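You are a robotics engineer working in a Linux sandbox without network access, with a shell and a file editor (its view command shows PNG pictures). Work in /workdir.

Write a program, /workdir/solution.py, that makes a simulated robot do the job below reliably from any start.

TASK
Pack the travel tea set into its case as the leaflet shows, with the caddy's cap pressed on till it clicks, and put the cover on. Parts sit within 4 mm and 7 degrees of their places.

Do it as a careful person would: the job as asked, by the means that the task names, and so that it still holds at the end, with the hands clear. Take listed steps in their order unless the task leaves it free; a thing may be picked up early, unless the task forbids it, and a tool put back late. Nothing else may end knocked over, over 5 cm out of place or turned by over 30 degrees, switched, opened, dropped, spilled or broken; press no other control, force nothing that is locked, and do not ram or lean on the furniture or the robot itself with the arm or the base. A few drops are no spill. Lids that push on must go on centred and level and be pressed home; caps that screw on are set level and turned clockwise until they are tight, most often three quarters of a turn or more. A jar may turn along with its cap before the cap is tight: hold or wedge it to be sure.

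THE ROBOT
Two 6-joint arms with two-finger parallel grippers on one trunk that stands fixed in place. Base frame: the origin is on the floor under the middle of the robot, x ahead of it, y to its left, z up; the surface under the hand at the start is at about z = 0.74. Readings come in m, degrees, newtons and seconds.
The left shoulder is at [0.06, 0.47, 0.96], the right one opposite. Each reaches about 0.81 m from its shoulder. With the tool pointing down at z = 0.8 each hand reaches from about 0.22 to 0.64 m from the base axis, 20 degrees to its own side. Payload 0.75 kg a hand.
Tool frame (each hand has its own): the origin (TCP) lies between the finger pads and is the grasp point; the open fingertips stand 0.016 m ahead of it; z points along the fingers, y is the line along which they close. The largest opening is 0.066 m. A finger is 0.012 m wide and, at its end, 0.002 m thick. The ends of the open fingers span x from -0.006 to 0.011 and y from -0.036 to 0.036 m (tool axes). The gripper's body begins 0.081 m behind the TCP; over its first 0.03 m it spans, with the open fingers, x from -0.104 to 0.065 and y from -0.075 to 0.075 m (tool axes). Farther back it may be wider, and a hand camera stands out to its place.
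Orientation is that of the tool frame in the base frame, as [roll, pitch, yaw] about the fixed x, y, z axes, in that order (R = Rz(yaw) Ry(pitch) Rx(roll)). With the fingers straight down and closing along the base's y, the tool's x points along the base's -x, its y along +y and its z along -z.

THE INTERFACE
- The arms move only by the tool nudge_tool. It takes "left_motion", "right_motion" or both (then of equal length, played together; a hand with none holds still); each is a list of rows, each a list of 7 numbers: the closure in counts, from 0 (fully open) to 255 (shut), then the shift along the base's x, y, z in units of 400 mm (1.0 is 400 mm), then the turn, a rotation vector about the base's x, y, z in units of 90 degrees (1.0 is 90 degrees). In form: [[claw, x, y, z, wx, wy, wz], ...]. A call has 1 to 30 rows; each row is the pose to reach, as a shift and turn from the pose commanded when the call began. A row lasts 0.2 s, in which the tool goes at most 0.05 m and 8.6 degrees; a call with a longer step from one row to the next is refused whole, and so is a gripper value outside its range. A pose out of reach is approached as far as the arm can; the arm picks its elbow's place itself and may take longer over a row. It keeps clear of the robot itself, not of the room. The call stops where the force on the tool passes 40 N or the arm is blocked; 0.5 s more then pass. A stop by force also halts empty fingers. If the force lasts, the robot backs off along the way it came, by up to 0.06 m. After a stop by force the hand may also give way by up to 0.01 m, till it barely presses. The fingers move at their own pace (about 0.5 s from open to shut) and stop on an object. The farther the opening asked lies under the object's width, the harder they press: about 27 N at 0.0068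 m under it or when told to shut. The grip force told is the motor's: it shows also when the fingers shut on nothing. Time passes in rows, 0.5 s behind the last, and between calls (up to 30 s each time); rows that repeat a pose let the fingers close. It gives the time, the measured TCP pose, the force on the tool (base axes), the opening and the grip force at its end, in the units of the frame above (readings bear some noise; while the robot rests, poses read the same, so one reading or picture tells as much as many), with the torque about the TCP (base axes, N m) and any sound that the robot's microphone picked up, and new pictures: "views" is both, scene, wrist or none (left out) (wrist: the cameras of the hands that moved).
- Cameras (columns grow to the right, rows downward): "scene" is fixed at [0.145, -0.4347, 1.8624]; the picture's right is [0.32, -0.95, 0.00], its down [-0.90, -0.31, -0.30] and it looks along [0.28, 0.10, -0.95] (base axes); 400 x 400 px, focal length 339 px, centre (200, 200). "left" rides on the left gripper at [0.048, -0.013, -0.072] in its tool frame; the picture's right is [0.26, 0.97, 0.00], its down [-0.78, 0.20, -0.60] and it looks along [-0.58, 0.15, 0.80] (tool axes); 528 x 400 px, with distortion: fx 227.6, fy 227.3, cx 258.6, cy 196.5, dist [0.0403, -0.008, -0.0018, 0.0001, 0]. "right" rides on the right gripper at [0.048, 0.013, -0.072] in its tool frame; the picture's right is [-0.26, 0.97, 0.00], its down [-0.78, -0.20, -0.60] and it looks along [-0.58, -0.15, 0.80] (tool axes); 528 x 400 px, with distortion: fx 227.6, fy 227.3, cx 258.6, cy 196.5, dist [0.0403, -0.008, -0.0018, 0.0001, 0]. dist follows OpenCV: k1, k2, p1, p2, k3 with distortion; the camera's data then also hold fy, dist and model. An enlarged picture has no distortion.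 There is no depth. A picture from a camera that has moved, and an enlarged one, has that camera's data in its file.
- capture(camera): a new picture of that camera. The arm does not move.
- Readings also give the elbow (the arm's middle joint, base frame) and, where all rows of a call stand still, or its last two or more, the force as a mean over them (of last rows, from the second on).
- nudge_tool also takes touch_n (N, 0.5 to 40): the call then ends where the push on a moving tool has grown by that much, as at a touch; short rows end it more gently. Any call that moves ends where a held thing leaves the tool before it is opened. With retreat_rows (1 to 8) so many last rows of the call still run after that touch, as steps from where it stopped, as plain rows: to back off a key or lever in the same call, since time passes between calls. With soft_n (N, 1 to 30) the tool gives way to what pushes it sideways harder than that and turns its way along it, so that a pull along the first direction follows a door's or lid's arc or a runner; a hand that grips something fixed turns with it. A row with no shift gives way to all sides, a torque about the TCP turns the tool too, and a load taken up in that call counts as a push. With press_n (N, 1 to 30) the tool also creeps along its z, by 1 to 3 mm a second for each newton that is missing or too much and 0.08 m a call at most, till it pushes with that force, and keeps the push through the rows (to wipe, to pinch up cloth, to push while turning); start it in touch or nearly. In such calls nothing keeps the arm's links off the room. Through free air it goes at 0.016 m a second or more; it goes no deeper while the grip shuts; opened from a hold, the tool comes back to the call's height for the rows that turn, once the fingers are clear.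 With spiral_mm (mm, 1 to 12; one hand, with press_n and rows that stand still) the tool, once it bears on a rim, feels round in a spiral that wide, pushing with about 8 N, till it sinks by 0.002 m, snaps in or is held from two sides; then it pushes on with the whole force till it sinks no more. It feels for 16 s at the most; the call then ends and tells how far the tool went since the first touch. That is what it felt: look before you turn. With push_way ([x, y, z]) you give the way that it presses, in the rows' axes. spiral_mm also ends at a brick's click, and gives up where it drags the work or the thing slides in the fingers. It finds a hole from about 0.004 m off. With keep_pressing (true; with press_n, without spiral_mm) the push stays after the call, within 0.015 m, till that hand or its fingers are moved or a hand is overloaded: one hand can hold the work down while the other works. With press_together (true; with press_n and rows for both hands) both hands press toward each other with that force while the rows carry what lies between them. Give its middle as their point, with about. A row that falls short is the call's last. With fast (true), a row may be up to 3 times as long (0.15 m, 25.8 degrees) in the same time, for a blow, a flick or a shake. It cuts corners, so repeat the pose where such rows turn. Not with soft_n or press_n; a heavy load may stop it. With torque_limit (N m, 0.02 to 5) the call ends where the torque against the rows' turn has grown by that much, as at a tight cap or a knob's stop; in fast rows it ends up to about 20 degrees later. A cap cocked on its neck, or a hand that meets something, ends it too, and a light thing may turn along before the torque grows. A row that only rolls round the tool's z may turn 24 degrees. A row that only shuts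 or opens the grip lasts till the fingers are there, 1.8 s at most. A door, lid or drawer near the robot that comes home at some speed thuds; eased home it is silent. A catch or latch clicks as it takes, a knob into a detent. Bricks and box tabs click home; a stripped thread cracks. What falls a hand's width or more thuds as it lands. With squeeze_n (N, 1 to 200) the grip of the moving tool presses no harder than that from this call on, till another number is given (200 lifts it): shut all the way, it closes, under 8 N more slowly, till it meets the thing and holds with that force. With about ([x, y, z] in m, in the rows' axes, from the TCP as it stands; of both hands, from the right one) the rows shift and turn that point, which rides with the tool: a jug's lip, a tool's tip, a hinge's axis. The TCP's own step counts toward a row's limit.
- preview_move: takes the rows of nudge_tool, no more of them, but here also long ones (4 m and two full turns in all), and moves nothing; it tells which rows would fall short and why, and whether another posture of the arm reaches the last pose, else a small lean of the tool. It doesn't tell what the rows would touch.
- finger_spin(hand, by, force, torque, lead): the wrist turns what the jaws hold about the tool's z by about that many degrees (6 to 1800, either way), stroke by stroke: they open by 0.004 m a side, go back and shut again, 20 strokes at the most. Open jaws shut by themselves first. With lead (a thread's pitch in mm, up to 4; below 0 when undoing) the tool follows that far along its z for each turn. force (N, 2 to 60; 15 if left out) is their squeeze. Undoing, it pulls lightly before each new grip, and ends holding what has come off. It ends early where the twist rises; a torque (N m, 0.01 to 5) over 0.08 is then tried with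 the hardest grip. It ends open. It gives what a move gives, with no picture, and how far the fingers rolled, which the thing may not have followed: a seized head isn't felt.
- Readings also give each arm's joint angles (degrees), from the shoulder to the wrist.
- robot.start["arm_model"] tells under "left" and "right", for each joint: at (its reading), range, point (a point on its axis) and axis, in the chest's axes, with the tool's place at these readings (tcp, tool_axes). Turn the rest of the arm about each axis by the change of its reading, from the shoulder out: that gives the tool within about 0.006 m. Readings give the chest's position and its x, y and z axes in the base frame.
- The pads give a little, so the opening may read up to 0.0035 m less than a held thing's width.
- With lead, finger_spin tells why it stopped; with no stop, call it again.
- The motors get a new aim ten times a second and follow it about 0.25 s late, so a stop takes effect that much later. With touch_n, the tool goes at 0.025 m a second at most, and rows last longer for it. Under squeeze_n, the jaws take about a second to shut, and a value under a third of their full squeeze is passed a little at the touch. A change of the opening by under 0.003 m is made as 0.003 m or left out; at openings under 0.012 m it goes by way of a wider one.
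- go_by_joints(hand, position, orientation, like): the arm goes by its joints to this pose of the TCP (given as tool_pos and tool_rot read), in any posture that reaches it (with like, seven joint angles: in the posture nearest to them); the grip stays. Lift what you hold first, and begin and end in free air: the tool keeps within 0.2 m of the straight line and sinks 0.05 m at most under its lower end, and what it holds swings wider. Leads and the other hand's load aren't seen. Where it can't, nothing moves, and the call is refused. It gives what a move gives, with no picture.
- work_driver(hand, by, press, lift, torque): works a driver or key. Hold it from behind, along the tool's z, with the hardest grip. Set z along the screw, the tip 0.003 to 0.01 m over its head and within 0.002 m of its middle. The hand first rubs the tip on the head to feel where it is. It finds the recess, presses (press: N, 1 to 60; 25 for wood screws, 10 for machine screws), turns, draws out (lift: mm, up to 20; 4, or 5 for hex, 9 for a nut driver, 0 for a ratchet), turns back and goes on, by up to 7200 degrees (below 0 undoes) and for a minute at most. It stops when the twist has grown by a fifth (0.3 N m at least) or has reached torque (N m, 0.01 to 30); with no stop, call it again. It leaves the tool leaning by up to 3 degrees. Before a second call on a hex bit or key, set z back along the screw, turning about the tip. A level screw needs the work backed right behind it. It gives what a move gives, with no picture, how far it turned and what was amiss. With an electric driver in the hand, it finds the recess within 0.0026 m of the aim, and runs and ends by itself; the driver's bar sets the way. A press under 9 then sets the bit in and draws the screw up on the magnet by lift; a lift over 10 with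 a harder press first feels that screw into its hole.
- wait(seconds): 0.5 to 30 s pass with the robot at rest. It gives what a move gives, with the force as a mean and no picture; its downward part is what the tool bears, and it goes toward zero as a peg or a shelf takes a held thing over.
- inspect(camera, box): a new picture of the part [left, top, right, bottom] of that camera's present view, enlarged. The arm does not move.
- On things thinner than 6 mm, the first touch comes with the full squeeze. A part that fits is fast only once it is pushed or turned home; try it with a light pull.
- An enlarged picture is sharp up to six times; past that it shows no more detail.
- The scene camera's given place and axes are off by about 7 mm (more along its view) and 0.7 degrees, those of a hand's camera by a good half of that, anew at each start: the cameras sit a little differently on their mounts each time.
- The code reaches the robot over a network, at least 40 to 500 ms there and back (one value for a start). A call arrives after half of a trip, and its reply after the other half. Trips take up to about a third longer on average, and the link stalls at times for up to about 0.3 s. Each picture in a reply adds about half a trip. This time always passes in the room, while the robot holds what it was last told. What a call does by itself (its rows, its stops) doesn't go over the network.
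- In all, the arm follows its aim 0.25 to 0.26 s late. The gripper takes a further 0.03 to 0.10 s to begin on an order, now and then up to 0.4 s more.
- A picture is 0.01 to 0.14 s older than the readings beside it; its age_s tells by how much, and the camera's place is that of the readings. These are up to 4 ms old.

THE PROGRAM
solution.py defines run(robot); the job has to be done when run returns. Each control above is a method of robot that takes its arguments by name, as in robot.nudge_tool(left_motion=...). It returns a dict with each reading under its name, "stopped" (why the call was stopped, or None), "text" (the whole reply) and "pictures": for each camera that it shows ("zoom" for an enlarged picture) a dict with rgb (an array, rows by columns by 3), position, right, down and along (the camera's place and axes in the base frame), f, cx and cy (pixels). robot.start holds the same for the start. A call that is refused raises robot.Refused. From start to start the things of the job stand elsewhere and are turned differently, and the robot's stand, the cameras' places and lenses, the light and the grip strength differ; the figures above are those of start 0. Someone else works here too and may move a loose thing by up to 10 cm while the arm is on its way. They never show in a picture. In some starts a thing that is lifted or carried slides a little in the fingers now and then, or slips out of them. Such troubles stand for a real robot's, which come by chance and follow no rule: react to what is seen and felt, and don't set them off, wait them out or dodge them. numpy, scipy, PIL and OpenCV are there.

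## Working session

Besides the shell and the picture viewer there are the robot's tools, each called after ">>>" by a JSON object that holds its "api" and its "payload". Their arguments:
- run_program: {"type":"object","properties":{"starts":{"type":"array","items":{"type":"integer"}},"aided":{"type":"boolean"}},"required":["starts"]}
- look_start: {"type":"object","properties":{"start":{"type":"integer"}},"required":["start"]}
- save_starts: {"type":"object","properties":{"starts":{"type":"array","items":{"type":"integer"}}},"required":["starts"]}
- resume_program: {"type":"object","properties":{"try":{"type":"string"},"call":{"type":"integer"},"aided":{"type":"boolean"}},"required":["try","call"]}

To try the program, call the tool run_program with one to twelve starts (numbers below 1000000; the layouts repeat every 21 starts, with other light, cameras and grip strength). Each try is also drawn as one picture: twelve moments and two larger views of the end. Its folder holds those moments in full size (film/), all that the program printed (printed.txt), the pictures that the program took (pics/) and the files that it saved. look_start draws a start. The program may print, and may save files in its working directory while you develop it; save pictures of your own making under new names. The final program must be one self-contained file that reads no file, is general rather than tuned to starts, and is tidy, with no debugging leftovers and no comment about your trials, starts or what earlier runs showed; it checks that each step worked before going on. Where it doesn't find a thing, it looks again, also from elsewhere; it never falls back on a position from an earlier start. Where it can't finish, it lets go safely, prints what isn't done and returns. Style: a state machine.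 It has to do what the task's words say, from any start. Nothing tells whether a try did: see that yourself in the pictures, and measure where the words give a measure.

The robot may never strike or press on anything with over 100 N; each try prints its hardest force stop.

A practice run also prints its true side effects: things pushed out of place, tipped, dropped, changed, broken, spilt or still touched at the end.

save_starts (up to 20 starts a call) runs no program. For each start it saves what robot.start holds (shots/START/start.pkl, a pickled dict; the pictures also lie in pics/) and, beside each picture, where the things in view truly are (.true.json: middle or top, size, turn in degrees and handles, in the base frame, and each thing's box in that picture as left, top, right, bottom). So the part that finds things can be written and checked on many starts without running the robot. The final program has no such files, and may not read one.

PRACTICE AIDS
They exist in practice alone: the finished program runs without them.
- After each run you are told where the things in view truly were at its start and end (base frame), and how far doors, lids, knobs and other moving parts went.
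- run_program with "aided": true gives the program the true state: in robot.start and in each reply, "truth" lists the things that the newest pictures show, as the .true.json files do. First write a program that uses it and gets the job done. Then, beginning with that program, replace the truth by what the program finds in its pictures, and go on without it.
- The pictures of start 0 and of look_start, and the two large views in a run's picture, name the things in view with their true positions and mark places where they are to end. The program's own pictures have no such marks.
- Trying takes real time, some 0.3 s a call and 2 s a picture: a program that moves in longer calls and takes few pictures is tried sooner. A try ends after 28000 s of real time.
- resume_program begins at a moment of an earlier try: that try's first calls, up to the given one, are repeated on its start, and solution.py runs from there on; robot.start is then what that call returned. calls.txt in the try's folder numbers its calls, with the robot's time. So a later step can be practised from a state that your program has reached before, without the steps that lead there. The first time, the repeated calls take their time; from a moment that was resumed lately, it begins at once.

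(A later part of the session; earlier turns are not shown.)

View /workdir/out/m1.png

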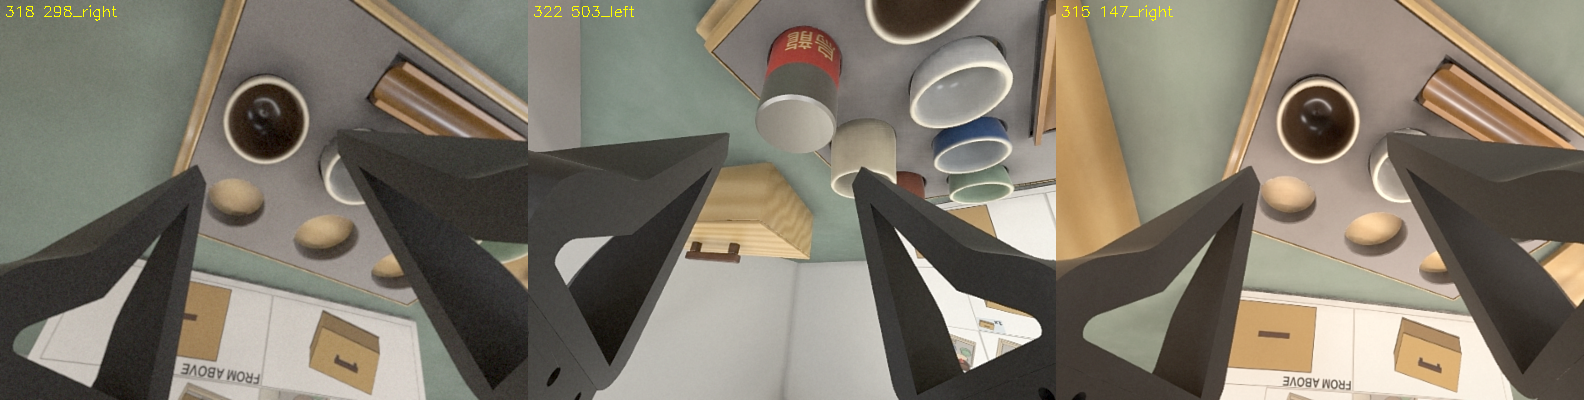

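>>> {"api": "run_program", "payload": {"starts": [324,325,326,327,328,329,330,331,332]}}

```text
start 324: the program ran to its end; ended at 1026 s after 591 calls; force stops 0; side effects: none; picture: runs/033_start324/film.png
truly, at the start (base frame, m): fitted tea case middle [0.474, -0.21, 0.753], turned 76.0 degrees; clay brewing pot middle [0.58, 0.17, 0.771], turned -90.0 degrees; sharing pitcher middle [0.678, 0.205, 0.77], turned -24.0 degrees; sealed travel caddy middle [0.601, 0.093, 0.779], turned -128.0 degrees; tasting cup middle [0.42, 0.078, 0.765], turned -90.0 degrees; tasting cup middle [0.392, 0.244, 0.765], turned -59.0 degrees; tasting cup middle [0.348, 0.117, 0.765], turned -92.0 degrees; tasting cup middle [0.573, 0.261, 0.765], turned 8.0 degrees; steel infuser middle [0.499, 0.1, 0.766], turned -15.0 degrees; clay pot lid middle [0.5, 0.262, 0.761], turned -90.0 degrees; bamboo tea scoop middle [0.31, 0.233, 0.755], turned 111.0 degrees; bamboo case cover middle [0.482, -0.553, 0.8], turned 17.0 degrees; travel caddy cap middle [0.5, 0.17, 0.756], turned -90.0 degrees; tea ware board middle [0.46, 0.17, 0.744], turned -90.0 degrees; checked towel middle [0.394, 0.5, 0.762], its own corners [[0.302, 0.599, 0.771], [0.302, 0.393, 0.774], [0.489, 0.406, 0.746], [0.5, 0.617, 0.746]], 36% lying open; bamboo washing basket middle [0.5, 0.5, 0.777], turned -90.0 degrees
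truly, at the end (base frame, m): fitted tea case middle [0.475, -0.21, 0.753], turned 76.0 degrees; clay brewing pot middle [0.408, -0.283, 0.773], turned -172.0 degrees; sharing pitcher middle [0.432, -0.194, 0.78], turned -42.0 degrees; sealed travel caddy middle [0.452, -0.109, 0.781], turned -116.0 degrees; tasting cup middle [0.473, -0.314, 0.767], turned -150.0 degrees; tasting cup middle [0.489, -0.25, 0.767], turned -110.0 degrees; tasting cup middle [0.506, -0.184, 0.767], turned -124.0 degrees; steel infuser middle [0.408, -0.284, 0.788], turned -107.0 degrees; clay pot lid middle [0.408, -0.283, 0.813], turned -164.0 degrees; bamboo tea scoop middle [0.545, -0.229, 0.768], turned 75.0 degrees; bamboo case cover middle [0.475, -0.21, 0.81], turned 75.0 degrees; travel caddy cap middle [0.452, -0.109, 0.81], turned -75.0 degrees; checked towel middle [0.394, 0.5, 0.762], its own corners [[0.302, 0.599, 0.771], [0.302, 0.393, 0.774], [0.489, 0.406, 0.746], [0.5, 0.617, 0.746]], 36% lying open; bamboo washing basket middle [0.5, 0.5, 0.777], turned -90.0 degrees
The set is packed and covered.

start 325: the program ran to its end; ended at 826 s after 416 calls; force stops 0; side effects: none; picture: runs/033_start325/film.png
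truly, at the start (base frame, m): fitted tea case middle [0.514, -0.263, 0.753], turned -84.0 degrees; clay brewing pot middle [0.576, 0.065, 0.771], turned -90.0 degrees; sharing pitcher middle [0.637, 0.148, 0.774], turned -148.0 degrees; sealed travel caddy middle [0.523, -0.017, 0.779], turned -176.0 degrees; tasting cup middle [0.416, 0.011, 0.765], turned 163.0 degrees; tasting cup middle [0.417, 0.158, 0.765], turned -90.0 degrees; tasting cup middle [0.315, -0.072, 0.765], turned -145.0 degrees; tasting cup middle [0.39, 0.088, 0.765], turned -83.0 degrees; steel infuser middle [0.664, 0.066, 0.758], turned -171.0 degrees; clay pot lid middle [0.497, 0.158, 0.761], turned -90.0 degrees; bamboo tea scoop middle [0.337, 0.117, 0.755], turned -90.0 degrees; bamboo case cover middle [0.48, -0.651, 0.8], turned 170.0 degrees; travel caddy cap middle [0.496, 0.066, 0.756], turned -90.0 degrees; tea ware board middle [0.456, 0.066, 0.744], turned -90.0 degrees; checked towel middle [0.394, 0.4, 0.762], its own corners [[0.302, 0.499, 0.771], [0.302, 0.293, 0.774], [0.489, 0.306, 0.746], [0.5, 0.517, 0.746]], 36% lying open; bamboo washing basket middle [0.5, 0.4, 0.777], turned -90.0 degrees
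truly, at the end (base frame, m): fitted tea case middle [0.514, -0.263, 0.753], turned -84.0 degrees; clay brewing pot middle [0.552, -0.17, 0.773], turned -144.0 degrees; sharing pitcher middle [0.721, 0.073, 0.767], turned -76.0 degrees; sealed travel caddy middle [0.57, -0.35, 0.781], turned 153.0 degrees; tasting cup middle [0.479, -0.164, 0.767], turned 138.0 degrees; tasting cup middle [0.487, -0.231, 0.767], turned -118.0 degrees; tasting cup middle [0.495, -0.301, 0.767], turned 165.0 degrees; tasting cup middle [0.503, -0.367, 0.767], turned -112.0 degrees; steel infuser middle [0.334, -0.001, 0.766], turned -136.0 degrees; clay pot lid middle [0.497, 0.158, 0.761], turned -90.0 degrees; bamboo tea scoop middle [0.445, -0.27, 0.768], turned 97.0 degrees; bamboo case cover middle [0.48, -0.651, 0.8], turned 170.0 degrees; travel caddy cap middle [0.496, 0.066, 0.756], turned -90.0 degrees; checked towel middle [0.394, 0.4, 0.762], its own corners [[0.302, 0.499, 0.771], [0.302, 0.293, 0.774], [0.489, 0.306, 0.746], [0.5, 0.517, 0.746]], 36% lying open
The scoop has slid in the fingers.
The blue cup has slid in the fingers.
Held up: stopped in row 11 (left hand): the held thing left the tool; the commanded pose is now the measured one
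The pitcher has slipped out of the fingers.
Not done: pitcher, cap, infuser, lid, cover

start 326: the program ran to its end; ended at 1447 s after 692 calls; force stops 0; side effects: none; picture: runs/033_start326/film.png
truly, at the start (base frame, m): fitted tea case middle [0.524, -0.156, 0.753], turned -88.0 degrees; clay brewing pot middle [0.675, 0.198, 0.763], turned -104.0 degrees; sharing pitcher middle [0.638, 0.277, 0.774], turned -85.0 degrees; sealed travel caddy middle [0.58, 0.078, 0.779], turned -90.0 degrees; tasting cup middle [0.411, 0.087, 0.765], turned -85.0 degrees; tasting cup middle [0.42, 0.262, 0.765], turned -90.0 degrees; tasting cup middle [0.307, 0.012, 0.76], turned -14.0 degrees; tasting cup middle [0.42, 0.17, 0.765], turned -90.0 degrees; steel infuser middle [0.49, 0.071, 0.766], turned 167.0 degrees; clay pot lid middle [0.5, 0.262, 0.761], turned -90.0 degrees; bamboo tea scoop middle [0.303, 0.237, 0.755], turned -46.0 degrees; bamboo case cover middle [0.483, -0.489, 0.8], turned -98.0 degrees; travel caddy cap middle [0.5, 0.17, 0.756], turned -90.0 degrees; tea ware board middle [0.46, 0.17, 0.744], turned -90.0 degrees; checked towel middle [0.394, 0.5, 0.762], its own corners [[0.302, 0.599, 0.771], [0.302, 0.393, 0.774], [0.489, 0.406, 0.746], [0.5, 0.617, 0.746]], 36% lying open
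truly, at the end (base frame, m): fitted tea case middle [0.524, -0.156, 0.753], turned -88.0 degrees; clay brewing pot middle [0.567, -0.067, 0.773], turned -133.0 degrees; sealed travel caddy middle [0.575, -0.247, 0.781], turned -150.0 degrees; tasting cup middle [0.497, -0.054, 0.767], turned -105.0 degrees; tasting cup middle [0.5, -0.124, 0.767], turned -140.0 degrees; tasting cup middle [0.501, -0.19, 0.767], turned -126.0 degrees; tasting cup middle [0.505, -0.26, 0.767], turned -137.0 degrees; steel infuser middle [0.568, -0.067, 0.788], turned 157.0 degrees; clay pot lid middle [0.567, -0.067, 0.813], turned -148.0 degrees; bamboo tea scoop middle [0.452, -0.16, 0.768], turned -87.0 degrees; bamboo case cover middle [0.524, -0.157, 0.81], turned -88.0 degrees; travel caddy cap middle [0.575, -0.247, 0.81], turned -137.0 degrees; checked towel middle [0.394, 0.5, 0.762], its own corners [[0.302, 0.599, 0.771], [0.302, 0.393, 0.774], [0.489, 0.406, 0.746], [0.5, 0.617, 0.746]], 36% lying open; bamboo washing basket middle [0.5, 0.5, 0.777], turned -90.0 degrees
The white cup has slid in the fingers.
The white cup has slid in the fingers.
The cap has slid in the fingers.
The infuser has slid in the fingers.
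Held up: out of reach
The infuser has slid in the fingers.
The infuser has slid in the fingers.
The set is packed and covered.

start 327: the program ran to its end; ended at 1237 s after 691 calls; force stops 0; side effects: none; picture: runs/033_start327/film.png
truly, at the start (base frame, m): fitted tea case middle [0.502, -0.188, 0.753], turned -80.0 degrees; clay brewing pot middle [0.677, 0.17, 0.763], turned -9.0 degrees; sharing pitcher middle [0.567, 0.306, 0.778], turned 4.0 degrees; sealed travel caddy middle [0.67, 0.294, 0.771], turned 111.0 degrees; tasting cup middle [0.388, 0.087, 0.765], turned 179.0 degrees; tasting cup middle [0.482, 0.251, 0.765], turned -7.0 degrees; tasting cup middle [0.274, 0.043, 0.76], turned 64.0 degrees; tasting cup middle [0.393, 0.17, 0.765], turned 177.0 degrees; steel infuser middle [0.501, 0.079, 0.766], turned -89.0 degrees; clay pot lid middle [0.573, 0.229, 0.761], turned 91.0 degrees; bamboo tea scoop middle [0.341, 0.177, 0.755], turned -86.0 degrees; bamboo case cover middle [0.435, -0.522, 0.8], turned -151.0 degrees; travel caddy cap middle [0.519, 0.152, 0.756], turned -126.0 degrees; tea ware board middle [0.46, 0.17, 0.744], turned -89.0 degrees; checked towel middle [0.394, 0.5, 0.762], its own corners [[0.302, 0.599, 0.771], [0.302, 0.393, 0.774], [0.489, 0.406, 0.746], [0.5, 0.617, 0.746]], 36% lying open; bamboo washing basket middle [0.5, 0.5, 0.777], turned -90.0 degrees
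truly, at the end (base frame, m): fitted tea case middle [0.502, -0.188, 0.753], turned -80.0 degrees; clay brewing pot middle [0.534, -0.094, 0.773], turned -73.0 degrees; sharing pitcher middle [0.551, -0.185, 0.78], turned -2.0 degrees; sealed travel caddy middle [0.565, -0.27, 0.781], turned -31.0 degrees; tasting cup middle [0.462, -0.091, 0.767], turned 163.0 degrees; tasting cup middle [0.472, -0.16, 0.767], turned -78.0 degrees; tasting cup middle [0.484, -0.225, 0.767], turned -21.0 degrees; tasting cup middle [0.496, -0.292, 0.767], turned 138.0 degrees; steel infuser middle [0.535, -0.093, 0.788], turned -115.0 degrees; clay pot lid middle [0.534, -0.094, 0.813], turned 20.0 degrees; bamboo tea scoop middle [0.433, -0.201, 0.768], turned -80.0 degrees; bamboo case cover middle [0.503, -0.189, 0.81], turned -80.0 degrees; travel caddy cap middle [0.565, -0.27, 0.81], turned -170.0 degrees; checked towel middle [0.394, 0.5, 0.762], its own corners [[0.302, 0.599, 0.771], [0.302, 0.393, 0.774], [0.489, 0.406, 0.746], [0.5, 0.617, 0.746]], 36% lying open; bamboo washing basket middle [0.5, 0.5, 0.777], turned -90.0 degrees
The white cup has slid in the fingers.
The set is packed and covered.

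start 328: the program ran to its end; ended at 1395 s after 724 calls; force stops 0; side effects: none; picture: runs/033_start328/film.png
truly, at the start (base frame, m): fitted tea case middle [0.407, -0.239, 0.753], turned -178.0 degrees; clay brewing pot middle [0.673, 0.257, 0.763], turned 155.0 degrees; sharing pitcher middle [0.596, 0.166, 0.778], turned -80.0 degrees; sealed travel caddy middle [0.539, 0.098, 0.779], turned 0.0 degrees; tasting cup middle [0.283, 0.181, 0.761], turned 93.0 degrees; tasting cup middle [0.405, 0.224, 0.765], turned 121.0 degrees; tasting cup middle [0.453, 0.068, 0.765], turned -125.0 degrees; tasting cup middle [0.397, 0.148, 0.765], turned 26.0 degrees; steel infuser middle [0.671, 0.124, 0.758], turned -94.0 degrees; clay pot lid middle [0.5, 0.262, 0.761], turned -90.0 degrees; bamboo tea scoop middle [0.34, 0.22, 0.755], turned -90.0 degrees; bamboo case cover middle [0.454, -0.545, 0.8], turned 140.0 degrees; travel caddy cap middle [0.498, 0.191, 0.756], turned 1.0 degrees; tea ware board middle [0.46, 0.17, 0.744], turned -90.0 degrees; checked towel middle [0.394, 0.5, 0.762], its own corners [[0.302, 0.599, 0.771], [0.302, 0.393, 0.774], [0.489, 0.406, 0.746], [0.5, 0.617, 0.746]], 36% lying open; bamboo washing basket middle [0.5, 0.5, 0.777], turned -90.0 degrees
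truly, at the end (base frame, m): fitted tea case middle [0.407, -0.239, 0.753], turned -178.0 degrees; clay brewing pot middle [0.497, -0.282, 0.773], turned 22.0 degrees; sharing pitcher middle [0.405, -0.286, 0.78], turned -152.0 degrees; tasting cup middle [0.509, -0.21, 0.767], turned -31.0 degrees; tasting cup middle [0.441, -0.213, 0.767], turned 85.0 degrees; tasting cup middle [0.373, -0.215, 0.767], turned -97.0 degrees; steel infuser middle [0.497, -0.282, 0.788], turned -164.0 degrees; clay pot lid middle [0.498, -0.282, 0.813], turned 174.0 degrees; bamboo tea scoop middle [0.405, -0.167, 0.768], turned 2.0 degrees; bamboo case cover middle [0.407, -0.239, 0.81], turned -178.0 degrees; bamboo washing basket middle [0.5, 0.5, 0.777], turned -90.0 degrees
The green cup has slid in the fingers.
Held up: stopped in row 9 (right hand): the held thing left the tool; the commanded pose is now the measured one
The caddy has slipped out of the fingers.
Held up: stopped in row 6 (left hand): the held thing left the tool; the commanded pose is now the measured one
The pot has slipped out of the fingers.
The set is packed and covered.

start 329: the program ran to its end; ended at 1318 s after 583 calls; force stops 0; side effects: none; picture: runs/033_start329/film.png
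truly, at the start (base frame, m): fitted tea case middle [0.462, -0.147, 0.753], turned -167.0 degrees; clay brewing pot middle [0.625, 0.172, 0.769], turned 120.0 degrees; sharing pitcher middle [0.597, 0.264, 0.778], turned -53.0 degrees; sealed travel caddy middle [0.579, 0.069, 0.779], turned -87.0 degrees; tasting cup middle [0.419, 0.062, 0.765], turned -87.0 degrees; tasting cup middle [0.411, 0.245, 0.765], turned -87.0 degrees; tasting cup middle [0.274, 0.046, 0.76], turned -88.0 degrees; tasting cup middle [0.425, 0.169, 0.765], turned -5.0 degrees; steel infuser middle [0.499, 0.065, 0.766], turned -87.0 degrees; clay pot lid middle [0.491, 0.249, 0.761], turned -87.0 degrees; bamboo tea scoop middle [0.333, 0.2, 0.755], turned -87.0 degrees; bamboo case cover middle [0.523, -0.518, 0.8], turned -162.0 degrees; travel caddy cap middle [0.495, 0.157, 0.756], turned -87.0 degrees; tea ware board middle [0.455, 0.155, 0.744], turned -87.0 degrees; checked towel middle [0.394, 0.5, 0.762], its own corners [[0.302, 0.599, 0.771], [0.302, 0.393, 0.774], [0.489, 0.406, 0.746], [0.5, 0.617, 0.746]], 36% lying open; bamboo washing basket middle [0.5, 0.5, 0.777], turned -90.0 degrees
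truly, at the end (base frame, m): fitted tea case middle [0.462, -0.147, 0.753], turned -167.0 degrees; clay brewing pot middle [0.557, -0.172, 0.773], turned 41.0 degrees; sharing pitcher middle [0.467, -0.193, 0.78], turned -72.0 degrees; tasting cup middle [0.557, -0.1, 0.767], turned -113.0 degrees; tasting cup middle [0.49, -0.115, 0.767], turned -116.0 degrees; tasting cup middle [0.423, -0.13, 0.767], turned -5.0 degrees; steel infuser middle [0.559, -0.172, 0.788], turned -120.0 degrees; clay pot lid middle [0.559, -0.172, 0.813], turned -166.0 degrees; bamboo tea scoop middle [0.447, -0.075, 0.768], turned -167.0 degrees; bamboo case cover middle [0.461, -0.146, 0.81], turned -167.0 degrees; checked towel middle [0.394, 0.5, 0.762], its own corners [[0.302, 0.599, 0.771], [0.302, 0.393, 0.774], [0.489, 0.406, 0.746], [0.5, 0.617, 0.746]], 36% lying open; bamboo washing basket middle [0.5, 0.5, 0.777], turned -90.0 degrees
The pot has slid in the fingers.
The set is packed and covered.

start 330: the program ran to its end; ended at 1097 s after 588 calls; force stops 0; side effects: none; picture: runs/033_start330/film.png
truly, at the start (base frame, m): fitted tea case middle [0.491, -0.148, 0.753], turned -85.0 degrees; clay brewing pot middle [0.677, 0.278, 0.763], turned -23.0 degrees; sharing pitcher middle [0.58, 0.262, 0.778], turned -90.0 degrees; sealed travel caddy middle [0.654, 0.199, 0.771], turned 0.0 degrees; tasting cup middle [0.42, 0.078, 0.765], turned -90.0 degrees; tasting cup middle [0.389, 0.245, 0.765], turned -173.0 degrees; tasting cup middle [0.347, 0.06, 0.765], turned 132.0 degrees; tasting cup middle [0.465, 0.175, 0.765], turned 50.0 degrees; steel infuser middle [0.5, 0.078, 0.766], turned -90.0 degrees; clay pot lid middle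 [0.5, 0.262, 0.761], turned -90.0 degrees; bamboo tea scoop middle [0.308, 0.245, 0.755], turned 108.0 degrees; bamboo case cover middle [0.498, -0.524, 0.8], turned -95.0 degrees; travel caddy cap middle [0.574, 0.141, 0.756], turned -177.0 degrees; checked towel middle [0.394, 0.5, 0.762], its own corners [[0.302, 0.599, 0.771], [0.302, 0.393, 0.774], [0.489, 0.406, 0.746], [0.5, 0.617, 0.746]], 36% lying open; tea ware board middle [0.46, 0.17, 0.744], turned -90.0 degrees
truly, at the end (base frame, m): fitted tea case middle [0.491, -0.148, 0.753], turned -85.0 degrees; clay brewing pot middle [0.529, -0.055, 0.773], turned -90.0 degrees; sealed travel caddy middle [0.547, -0.234, 0.781], turned -46.0 degrees; tasting cup middle [0.459, -0.049, 0.767], turned -89.0 degrees; tasting cup middle [0.463, -0.116, 0.767], turned 144.0 degrees; tasting cup middle [0.47, -0.184, 0.767], turned 105.0 degrees; tasting cup middle [0.475, -0.251, 0.767], turned -2.0 degrees; steel infuser middle [0.53, -0.055, 0.788], turned -107.0 degrees; clay pot lid middle [0.529, -0.055, 0.813], turned -157.0 degrees; bamboo tea scoop middle [0.419, -0.154, 0.768], turned 95.0 degrees; bamboo case cover middle [0.491, -0.149, 0.81], turned 95.0 degrees; travel caddy cap middle [0.547, -0.234, 0.81], turned 93.0 degrees; checked towel middle [0.394, 0.5, 0.762], its own corners [[0.302, 0.599, 0.771], [0.302, 0.393, 0.774], [0.489, 0.406, 0.746], [0.5, 0.617, 0.746]], 36% lying open; bamboo washing basket middle [0.5, 0.5, 0.777], turned -90.0 degrees
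The set is packed and covered.

start 331: the program ran to its end; ended at 1119 s after 579 calls; force stops 0; side effects: none; picture: runs/033_start331/film.png
truly, at the start (base frame, m): fitted tea case middle [0.479, -0.276, 0.753], turned -99.0 degrees; clay brewing pot middle [0.659, 0.071, 0.763], turned -121.0 degrees; sharing pitcher middle [0.609, 0.176, 0.778], turned 135.0 degrees; sealed travel caddy middle [0.58, -0.022, 0.779], turned -90.0 degrees; tasting cup middle [0.409, -0.05, 0.765], turned -49.0 degrees; tasting cup middle [0.42, 0.162, 0.765], turned -90.0 degrees; tasting cup middle [0.322, -0.066, 0.765], turned -151.0 degrees; tasting cup middle [0.393, 0.089, 0.765], turned -130.0 degrees; steel infuser middle [0.5, -0.022, 0.766], turned -90.0 degrees; clay pot lid middle [0.5, 0.162, 0.761], turned -90.0 degrees; bamboo tea scoop middle [0.282, 0.071, 0.749], turned 83.0 degrees; bamboo case cover middle [0.514, -0.625, 0.8], turned -165.0 degrees; travel caddy cap middle [0.5, 0.07, 0.756], turned -90.0 degrees; tea ware board middle [0.46, 0.07, 0.744], turned -90.0 degrees; travel tea set leaflet middle [0.738, -0.258, 0.873], turned -90.0 degrees; checked towel middle [0.394, 0.4, 0.762], its own corners [[0.302, 0.499, 0.771], [0.302, 0.293, 0.774], [0.489, 0.306, 0.746], [0.5, 0.517, 0.746]], 36% lying open
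truly, at the end (base frame, m): fitted tea case middle [0.479, -0.276, 0.753], turned -99.0 degrees; clay brewing pot middle [0.54, -0.197, 0.773], turned 179.0 degrees; sharing pitcher middle [0.526, -0.289, 0.78], turned 99.0 degrees; sealed travel caddy middle [0.511, -0.374, 0.781], turned -40.0 degrees; tasting cup middle [0.471, -0.172, 0.767], turned -75.0 degrees; tasting cup middle [0.462, -0.238, 0.767], turned -127.0 degrees; tasting cup middle [0.451, -0.305, 0.767], turned 176.0 degrees; steel infuser middle [0.541, -0.197, 0.788], turned -136.0 degrees; clay pot lid middle [0.54, -0.196, 0.813], turned -150.0 degrees; bamboo tea scoop middle [0.41, -0.264, 0.768], turned 81.0 degrees; bamboo case cover middle [0.48, -0.276, 0.81], turned -99.0 degrees; travel caddy cap middle [0.511, -0.374, 0.81], turned -154.0 degrees; checked towel middle [0.394, 0.4, 0.762], its own corners [[0.302, 0.499, 0.771], [0.302, 0.293, 0.774], [0.489, 0.306, 0.746], [0.5, 0.517, 0.746]], 36% lying open
The scoop has slid in the fingers.
The set is packed and covered.

start 332: the program ran to its end; ended at 1138 s after 652 calls; force stops 0; side effects: none; picture: runs/033_start332/film.png
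truly, at the start (base frame, m): fitted tea case middle [0.518, -0.242, 0.753], turned -97.0 degrees; clay brewing pot middle [0.551, 0.294, 0.771], turned -180.0 degrees; sharing pitcher middle [0.641, 0.295, 0.774], turned 148.0 degrees; sealed travel caddy middle [0.678, 0.165, 0.771], turned -124.0 degrees; tasting cup middle [0.327, 0.131, 0.765], turned 159.0 degrees; tasting cup middle [0.393, 0.247, 0.765], turned -98.0 degrees; tasting cup middle [0.349, 0.009, 0.757], turned 10.0 degrees; tasting cup middle [0.569, 0.163, 0.765], turned 46.0 degrees; steel infuser middle [0.5, 0.078, 0.766], turned -90.0 degrees; clay pot lid middle [0.476, 0.251, 0.761], turned -171.0 degrees; bamboo tea scoop middle [0.317, 0.236, 0.755], turned -78.0 degrees; bamboo case cover middle [0.491, -0.533, 0.8], turned -7.0 degrees; travel caddy cap middle [0.447, 0.158, 0.756], turned 171.0 degrees; tea ware board middle [0.46, 0.17, 0.744], turned -90.0 degrees
truly, at the end (base frame, m): fitted tea case middle [0.518, -0.242, 0.753], turned -97.0 degrees; clay brewing pot middle [0.576, -0.16, 0.773], turned -164.0 degrees; sharing pitcher middle [0.564, -0.253, 0.78], turned -4.0 degrees; sealed travel caddy middle [0.554, -0.338, 0.781], turned -142.0 degrees; tasting cup middle [0.499, -0.205, 0.767], turned -155.0 degrees; tasting cup middle [0.491, -0.272, 0.767], turned -31.0 degrees; tasting cup middle [0.482, -0.339, 0.767], turned -19.0 degrees; steel infuser middle [0.576, -0.159, 0.788], turned -102.0 degrees; clay pot lid middle [0.576, -0.158, 0.813], turned 102.0 degrees; bamboo tea scoop middle [0.446, -0.233, 0.768], turned -97.0 degrees; bamboo case cover middle [0.517, -0.241, 0.81], turned 83.0 degrees; travel caddy cap middle [0.554, -0.338, 0.81],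 turned 57.0 degrees; checked towel middle [0.394, 0.5, 0.762], its own corners [[0.302, 0.599, 0.771], [0.302, 0.393, 0.774], [0.489, 0.406, 0.746], [0.5, 0.617, 0.746]], 36% lying open; bamboo washing basket middle [0.5, 0.5, 0.777], turned -90.0 degrees; red t-shirt middle [0.599, 0.508, 0.783], its own corners (two of the hem, then the upper outer ends) [[0.518, 0.519, 0.747], [0.607, 0.534, 0.746], [0.618, 0.407, 0.746], [0.545, 0.583, 0.747]], the middle of its top edge [0.687, 0.447, 0.747], 16% lying open
The scoop has slid in the fingers.
Held up: stopped in row 10 (left hand): the held thing left the tool; the commanded pose is now the measured one
The pot has slipped out of the fingers.
The set is packed and covered.
```

```bash
cd /workdir; cmp solution.py sol_032.py && echo same; ls runs | tail -12; ls runs/033_start325 runs/033_start325/film; cat runs/033_start325/printed.txt; wc -l solution.py src/*.py
```

```text
same
032_start321
032_start322
032_start323
033_start324
033_start325
033_start326
033_start327
033_start328
033_start329
033_start330
033_start331
033_start332
runs/033_start325:
calls.txt
film
film.png
pics
printed.txt
solution.py

runs/033_start325/film:
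00_0s.png
01_23s.png
02_52s.png
03_116s.png
04_150s.png
05_186s.png
06_237s.png
07_294s.png
08_363s.png
09_504s.png
10_658s.png
11_826s.png
The scoop has slid in the fingers.
The blue cup has slid in the fingers.
Held up: stopped in row 11 (left hand): the held thing left the tool; the commanded pose is now the measured one
The pitcher has slipped out of the fingers.
Not done: pitcher, cap, infuser, lid, cover
  2004 solution.py
   160 src/a_core.py
   308 src/b_shapes.py
   257 src/c_view.py
    69 src/d_map.py
   156 src/e_arm.py
   365 src/f_find.py
   263 src/g_plan.py
   428 src/h_job.py
  4010 total
```

View /workdir/runs/033_start325/film.png

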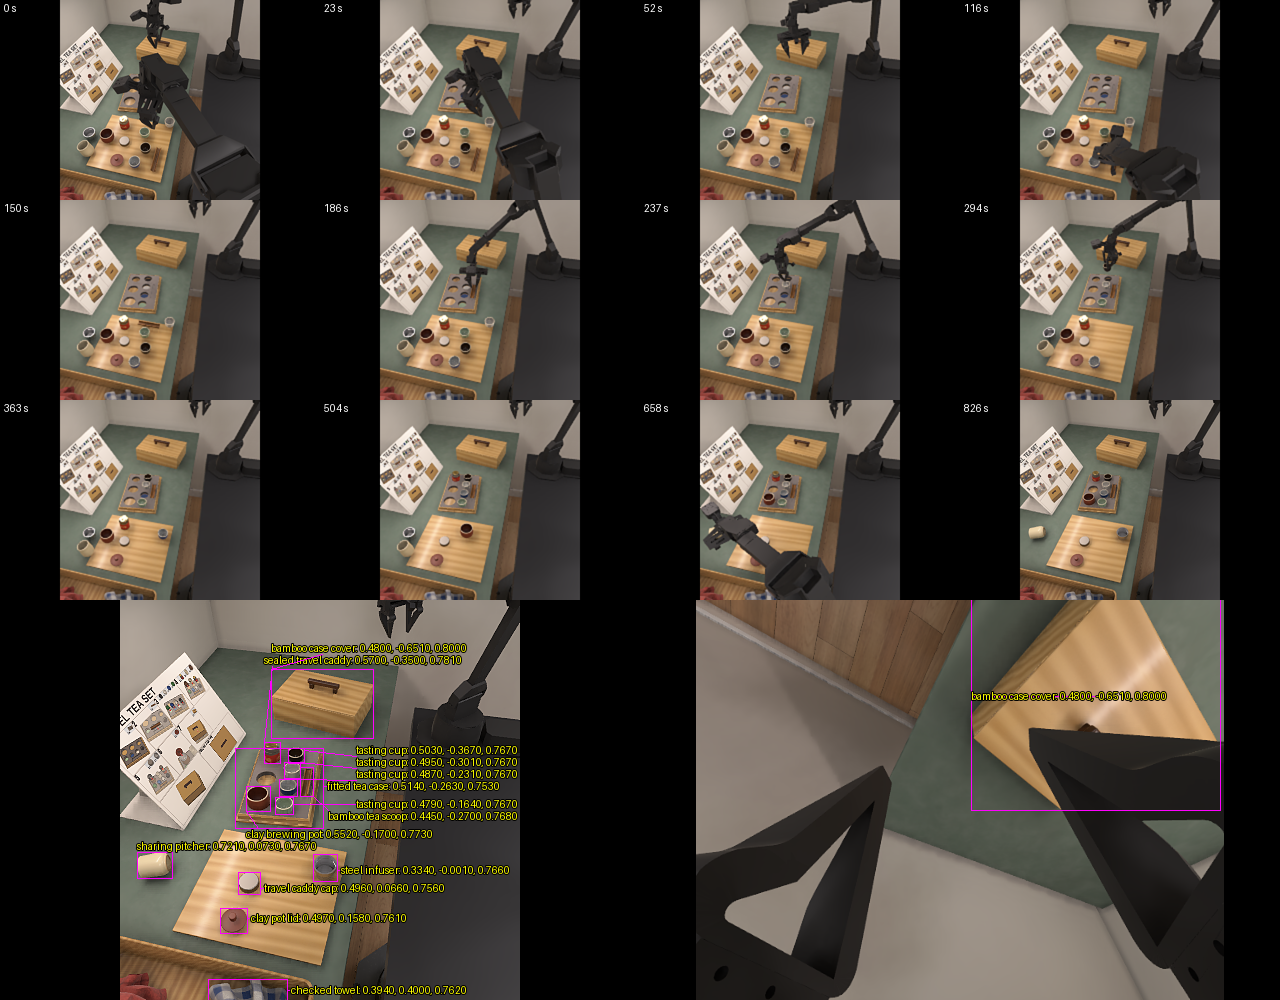

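```bash
cd /workdir; tail -45 runs/033_start325/calls.txt | cut -c1-220; cat src/g_plan.py
```

```text
372 699.6 s capture
373 703.0 s nudge_tool
374 703.1 s capture
375 707.1 s nudge_tool
376 707.2 s capture
377 710.4 s nudge_tool
378 710.5 s capture
379 713.6 s nudge_tool
380 713.6 s capture
381 716.5 s nudge_tool
382 716.5 s capture
383 719.3 s nudge_tool
384 719.3 s capture
385 723.7 s nudge_tool
386 723.8 s capture
387 757.9 s nudge_tool
388 762.1 s nudge_tool
389 766.1 s nudge_tool
390 770.0 s nudge_tool
391 771.2 s nudge_tool
392 771.2 s capture
393 773.2 s nudge_tool
394 773.3 s capture
395 775.0 s nudge_tool
396 776.1 s nudge_tool
397 777.3 s nudge_tool
398 778.5 s nudge_tool
399 779.8 s nudge_tool
400 781.0 s nudge_tool
401 783.8 s nudge_tool
402 783.8 s capture
403 786.8 s nudge_tool
404 791.1 s nudge_tool
405 791.2 s capture
406 793.7 s nudge_tool
407 793.7 s capture
408 796.2 s nudge_tool
409 797.6 s nudge_tool
410 798.8 s nudge_tool
411 799.9 s nudge_tool
412 802.3 s nudge_tool
413 802.3 s capture
414 816.4 s nudge_tool
415 820.9 s nudge_tool
416 825.5 s nudge_tool
# ---------------------------------------------------------------- planning grips and ways

# Height of the grip on the thing, how far the fingertips reach past it, width there, opening to go in.
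HOLDS = {name: np.array(values) * MM for name, values in {
    "scoop": (12.5, 4.5, 22, 42), "pot": (33, 9, 59.5, 66), "pitcher": (45, 11, 52.5, 66), "caddy": (41, 10, 45, 62),
    "cap": (10, 6, 46, 62), "infuser": (33.5, 4.5, 54, 66), "lid": (21, 4.5, 14, 34), "cover": (112.5, 10, 16, 44),
    **{name: (29, 7, 46.3, 63) for name in CUPS}}.items()}
TRANSIT = TABLE + 0.086  # the height that clears all the parts, packed or not
BACK_OFF = 0.075  # how far from a thing the hand begins to go straight in
LET_GO = 0.012  # how far the fingers open to let go
RELAY = 3.0  # the cost of setting a thing down on the way


@functools.cache
def grips(name, fallen):
    """Tool poses, in a thing's frame, that hold it across its y axis, and what each costs.
    Tall things are best held low down. The dear grips hold a thing high up and by the very
    fingertips, which reaches farther, or lean to a side.
    The scoop is held off its middle, so that the camera sees both its ends."""
    shape, (height, depth) = SHAPES[name], HOLDS[name][:2]
    tilts = (0, 9, 18, 26, 33, 40, 46, 52, -9, -18, -26, -33, -40)
    table = [(tilt, side, height, depth, abs(side) / 8)
             for side in (range(-48, 49, 8) if name == "scoop" else [0]) for tilt in tilts]
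    if name in TALL:
        table += [(tilt, 0, max(height - 9 * MM, depth + 21 * MM), depth, -0.8) for tilt in tilts[:6]]
    if shape.round:
        top = max(height, min(shape.height - 8 * MM, height + 5 * MM))
        table += [(tilt, side, top, reach * MM, 18 - 2.5 * reach + abs(side) / 2) for tilt in (43, 46, 49, 52, 55)
                  for side in (0, -8, 8, -13, 13) for reach in (6.5, 4.5, 2.5) if not side or tilt > 50 and reach > 4]
    if fallen:
        table += [(way * tilt, 0, height if tilt < 100 else 0.4 * shape.height, min(depth, 7 * MM), 0.0)
                  for tilt in (75, 90, 110, 128, 142) for way in (-1, 1)]
    tilt, side, height, depth, cost = np.array(table).T
    R = turn(0, side * DEG) @ turn(1, np.pi - tilt * DEG)
    place = height[:, None] * UP - PAD_X * MM * R[..., 0] - (TIP * MM - depth)[:, None] * R[..., 2]
    return pose(R, place - [0.016 * (name == "scoop"), 0, 0]), cost


def equivalents(name, T, arm):
    """The poses in which a thing looks the same as at T."""
    if not SHAPES[name].round:
        return T @ pose(yaws(180))
    x, y, _ = T[2, :3] if lean(T) > 30 * DEG else (T - arm.base)[:3, 3] * [1, 1, 0] @ T[:3, :3]
    return T @ pose(turn(2, np.arctan2(y, x)) @ yaws(6))


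def skin(x, y, z, step):
    """Points on the faces of a box."""
    axes = [np.linspace(*span, int(np.ceil((span[1] - span[0]) / step)) + 1) for span in (x, y, z)]
    return [p for p in itertools.product(*axes) if any(v in span for v, span in zip(p, (x, y, z)))]


# The robot's own stand, and points on the hand behind the fingers.
STAND = Body("stand", Shape([box((-300, 180), (-620, 620), (0, 828))]), np.eye(4))
HAND = np.array(skin((-22, 22), (-76, 76), (-104, -79), 19) + skin((22, 66), (-28, 28), (-110, -72), 19)
                + skin((-114, -22), (-28, 28), (-136, -88), 20) + skin((-35, 35), (-30, 30), (-230, -100), 35)) * MM


def hand_cloud(width):
    """Points on the hand at an opening, each with the room that it needs."""
    z = np.array([TIP, 12, 7, 0, -8, -18, -32, -47, -60])
    half, outer = np.interp(-z, [-TIP, 47], [5.1, 27]), np.interp(-z, [-TIP, 21, 47], [2.5, 17.5, 26])
    points = [np.c_[PAD_X + s * half, side * (width / MM / 2 + y), z] * MM
              for side in (-1, 1) for s in (-1, 0, 1) for y in ((TIP - z) * 0.09, outer)]
    flanges = [(PAD_X + s * x, side * (width / MM / 2 + y), z)
               for side in (-1, 1) for s in (-1, 1) for y in (28, 37) for x, z in FLANGE]
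    body = np.r_[HAND, np.array(flanges) * MM]
    return np.r_[np.c_[np.concatenate(points), np.tile(1 + (TIP - z) / 20, len(points)) * MM],
                 np.c_[body, np.full(len(body), 5 * MM)]]


def load_cloud(shape, grip):
    """Points on a held thing, each with the room that it needs."""
    points = shape.points[::max(1, len(shape.points) // 60)]
    if not shape.round:
        points = np.r_[points, rectangle(*shape.corners[-1, :2] / MM, 0, 20)[:, :3]]
    return np.c_[apply(inv(grip), points), np.full(len(points), 0.12 * shape.radius)]


def clearance(poses, cloud, bodies, floor=TABLE, most=0.02):
    """For each tool pose, the least room that a cloud has to spare, up to a limit."""
    P = apply(np.float32(poses), np.float32(cloud[:, :3]))
    room = np.minimum(P[..., 2] - floor, most + cloud[:, 3])
    for body in (STAND, *bodies):
        corners = apply(body.T, body.shape.corners)
        low, high = corners.min(0) - most - 6 * MM, corners.max(0) + most + 6 * MM
        near = np.nonzero((P[..., 2] < high[2]) & (P[..., 1] < high[1]) & (P[..., 1] > low[1])
                          & (P[..., 0] < high[0]) & (P[..., 0] > low[0]))
        room[near] = np.minimum(room[near], body.gap(P[near]))
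    return (room - cloud[:, 3]).min(-1)


def backed(T, by):
    """Tool poses drawn back along the fingers."""
    return shifted(T, -by * T[..., :3, 2])


def raised(T, cloud):
    """Tool poses lifted, where need be, till a cloud clears everything that stands on the table."""
    bottom = (apply(T, cloud[:, :3])[..., 2] - cloud[:, 3]).min(-1)
    return shifted(T, np.maximum(TRANSIT - bottom, 0)[..., None] * UP)


def strain(arm, T):
    """How awkward tool poses are for an arm (infinite where it cannot take them).
    Poses like one that has failed count as awkward too."""
    q, possible = arm.solve(T)
    _, shoulder, elbow, roll, pitch, spin = np.moveaxis(q / DEG, -1, 0)
    cost = ((np.maximum(shoulder - 68, 0) / 3) ** 2 + (np.maximum(42 - elbow, 0) / 12) ** 2
            + (np.maximum(np.abs(pitch - 58) - 32, 0) / 8) ** 2 + (roll / 65) ** 4 + (spin / 125) ** 4)
    for failed in arm.shunned:
        cost += 2 * np.exp(-np.square((T - failed) / [0.5, 0.5, 0.5, 0.04]).sum((-2, -1)))
    return np.where(possible, cost, np.inf)


def stances(arm, name, T, bodies, opening, holds, prices=0.0):
    """For each of some grips, the best tool pose on a thing that is at a pose, and its cost."""
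    poses = equivalents(name, T, arm)
    tools = poses[:, None] @ holds
    lift = max(TRANSIT - lowest(SHAPES[name], poses[0]), 0.02) * UP
    away = arm.drawn_in(np.stack([shifted(tools, lift), backed(tools, BACK_OFF)]))
    cost = (strain(arm, tools) + 0.3 * strain(arm, away).sum(0) + 0.5 * prices
            + ((np.pi - lean(tools)) / (32 * DEG)) ** 2 + (tools[..., 2, 1] / 0.25) ** 2)
    cloud, tried = hand_cloud(opening), np.zeros(cost.shape, bool)
    front = cloud[:, 2] > -0.03
    for _ in range(len(poses)):
        best = cost.argmin(0), np.arange(cost.shape[1])
        fresh = tuple(index[~tried[best] & np.isfinite(cost[best])] for index in best)
        if not len(fresh[0]):
            break
        T = tools[fresh]
        way = [backed(T, by) for by in (0.025, 0.05, BACK_OFF)] + [shifted(T, share * lift) for share in (0.4, 1)]
        way = np.r_[T[None], arm.drawn_in(np.stack(way))]
        tips, rest = (clearance(way, cloud[part], bodies) for part in (front, ~front))
        room, spare = np.minimum(tips, rest).min(0), np.r_[tips[1:], rest].min(0)
        free = (tips.min(0) > -0.3 * MM) & (room > -2.5 * MM)
        cost[fresh] += np.where(free, 2 * (1 - spare / 0.02) ** 4 + np.exp(-room / MM), np.inf)
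        tried[fresh] = True
    best = cost.argmin(0), np.arange(cost.shape[1])
    return cost[best], tools[best]


@dataclasses.dataclass
class Leg:
    """One arm's way to take a thing from its origin to a goal (None for its seat) with one grip.
    take and leave are the tool's poses at the two ends."""
    cost: float
    name: str
    arm: Arm
    grip: np.ndarray
    origin: np.ndarray
    take: np.ndarray
    goal: np.ndarray
    leave: np.ndarray


def free_spots(scene, name):
    """Poses on flat, open ground between the arms where a part could be set down, best first, each with
    what it costs more than the first. Tall things are best kept well back from the table's edge."""
    shape, bodies = SHAPES[name], scene.others("board")
    spots = lattice(((0.31, 0.6), (-0.3, 0.3)), 0.015, TABLE, yaws(360 if shape.round else 30, (0, 180)))
    foot = apply(spots, shape.patches[-1][0] * [1, 1, 0])
    level = scene.level(foot)
    spots[:, 2, 3] = level[:, 0]
    room = np.min([body.gap(foot + 0.012 * UP).min(1) for body in bodies], axis=0)
    far = np.hypot(spots[:, 0, 3] - 0.06, np.abs(spots[:, 1, 3]) + 0.47)
    costs = np.maximum(np.c_[far - 0.55, 0.05 - room, 0.42 - spots[:, 0, 3]], 0) @ [25, 50, 40 * (name in TALL)]
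    costs[(np.ptp(level, axis=1) > 0) | (room < 0.012) | (foot[..., 0].min(1) < 0.275)] = np.inf
    least = costs.min()
    while np.isfinite(costs.min()):
        spot = spots[costs.argmin()]
        yield spot, costs.min() - least
        near = norm(spots[:, :2, 3] - spot[:2, 3], axis=1) < 0.04
        costs[near & (np.abs(spots[:, :3, 0] @ spot[:3, 0]) > 0.95)] = np.inf


def plan(scene, arms, name, aside=False):
    """The next leg toward a thing's seat: straight there, or to a free spot from where it goes better.
    To set a part aside is to take it to any free spot. A scoop that lies rolled over
    is laid down there half righted, and rolls the rest of the way. A round part that has fallen
    and cannot be stood up from where it lies is first laid down the better way round."""
    bodies, origin, (_, _, width, opening) = scene.others(name), scene.bodies[name].T, HOLDS[name]
    shape, rolled = SHAPES[name], name == "scoop" and 25 * DEG < lean(origin) < 70 * DEG
    rest = toppled(shape, turn(0, np.arcsin(origin[2, 1]) / 2))[0] if rolled else np.eye(4)
    fallen = bool(shape.round and lean(origin) > 50 * DEG)
    holds, prices = grips(name, fallen)

    def table(T, opening=opening):
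        return {arm: stances(arm, name, T, bodies, opening, holds, prices) for arm in arms}

    def best(sources, targets, goal, onward=0.0):
        arm = min(arms, key=lambda arm: (sources[arm][0] + targets[arm][0]).min())
        costs = sources[arm][0] + targets[arm][0]
        k = costs.argmin()
        return Leg(costs[k] + onward, name, arm, holds[k], origin, sources[arm][1][k], goal, targets[arm][1][k])

    sources = table(origin)
    targets = None if aside else table(scene.seat(name), min(width + LET_GO, OPEN))
    legs = [] if aside else [best(sources, targets, None)]
    for count, (spot, cost) in enumerate(itertools.islice(free_spots(scene, name), 30) if name in PARTS else ()):
        least = min((leg.cost for leg in legs), default=np.inf)
        if least < RELAY + cost + 0.5 or (count > 5 and least < 15):
            break
        there = table(spot)
        onward = RELAY + 0.3 * cost + (0 if aside else best(there, targets, None).cost)
        legs.append(best(sources, table(spot @ rest) if rolled else there, spot @ rest, onward))
        if fallen and count < 4 and min(least, legs[-1].cost) > 10:
            for goal in spot @ pose(yaws(45)) @ toppled(shape, turn(0, min(lean(origin), 90 * DEG)))[0]:
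                lying = table(goal)
                legs.append(best(sources, lying, goal, onward + RELAY + min(best(lying, there, spot).cost, 25)))
    return min((leg for leg in legs if np.isfinite(leg.cost)), key=lambda leg: leg.cost, default=None)


def diverted(scene, leg, grip, aside):
    """A leg with a new end that suits the present grip: the seat, else a free spot, else its origin."""
    name = leg.name
    spots = free_spots(scene, name) if name in PARTS and "case" not in scene.lost else ()
    goals = [] if aside else [leg.goal]
    for goal in itertools.chain(goals, (spot for spot, _ in itertools.islice(spots, 30)), [leg.origin]):
        cost, tool = stances(leg.arm, name, scene.seat(name) if goal is None else goal, scene.others(name),
                             min(HOLDS[name][2] + LET_GO, OPEN), grip[None])
        if cost[0] < 15:
            return dataclasses.replace(leg, grip=grip, goal=goal, leave=tool[0])
    leave = shifted(leg.take, (lowest(SHAPES[name], leg.origin) - lowest(SHAPES[name], leg.take @ inv(grip))) * UP)
    return dataclasses.replace(leg, grip=grip, goal=leave @ inv(grip), leave=leave)


def outlooks(arm, point, bodies):
    """Tool poses from which an arm's camera sees a point from up to three sides, and their cost."""
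    radial, tilts = np.arctan2(*(point - arm.base[:3, 3])[1::-1]), np.arange(-10, 51, 10) * DEG
    R = pointing(radial + np.array([[-55], [0], [55]]) * DEG, tilts)
    T = raised(pose(R, point - R @ [-0.06, 0.0, 0.165]), hand_cloud(OPEN))
    costs = strain(arm, T) + (tilts / (40 * DEG)) ** 2
    costs[clearance(T, hand_cloud(OPEN), bodies) < 0.015] = np.inf
    return [row[cost.argmin()] for row, cost in zip(T, costs) if cost.min() < 20], np.minimum(costs.min(1), 20).sum()


def route(arm, goal, cloud, bodies):
    """Joint angles for a way to a tool pose: direct where that is clear, else higher and nearer the shoulder."""
    start, best = arm.tool, (-np.inf, None)
    for rise, pull in ((0, 0), (0.03, 0), (0.03, 0.04), (0.07, 0.06), (0.1, 0.12), (0.12, 0.18)):
        vias = [shifted(T, rise * UP - pull * unit((T - arm.base)[:3, 3] * [1, 1, 0])) for T in (start, goal) if rise]
        q, possible = arm.solve(np.array([start] + vias + [goal]))
        if not possible[1:].all():
            continue
        marks = np.r_[0, np.cumsum(np.abs(np.diff(q, axis=0) / [1, 1, 1.5, 2, 2, 2]).max(1) + 1e-6)]
        count = int(marks[-1] / (3.5 * DEG)) + 3
        at = marks[-1] * (0.5 - 0.5 * np.cos(np.pi * np.arange(count + 1) / count))
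        path = np.stack([np.interp(at, marks, angles) for angles in q.T], 1)
        tools, _, points = chain(arm.base, path)
        room = clearance(tools, cloud, bodies, TRANSIT - 0.025, 0.03)
        forearm = points[:, 2:3] + np.linspace(0, 1, 7)[:, None] * (points[:, 3:4] - points[:, 2:3])
        room = np.min([room] + [body.gap(forearm).min(1) - 0.035 for body in bodies if body.name == "leaflet"], axis=0)
        places = tools[:, :3, 3]
        needed = np.minimum(*(room[k] - 2 * MM + 0.2 * norm(places - places[k], axis=1) for k in (0, -1)))
        best = max(best, ((room - np.minimum(needed, 0.015)).min(), path[1:]), key=lambda entry: entry[0])
        if best[0] >= 0:
            break
    if best[0] < -0.012:
        raise Blocked("no free way")
    return best[1]
```

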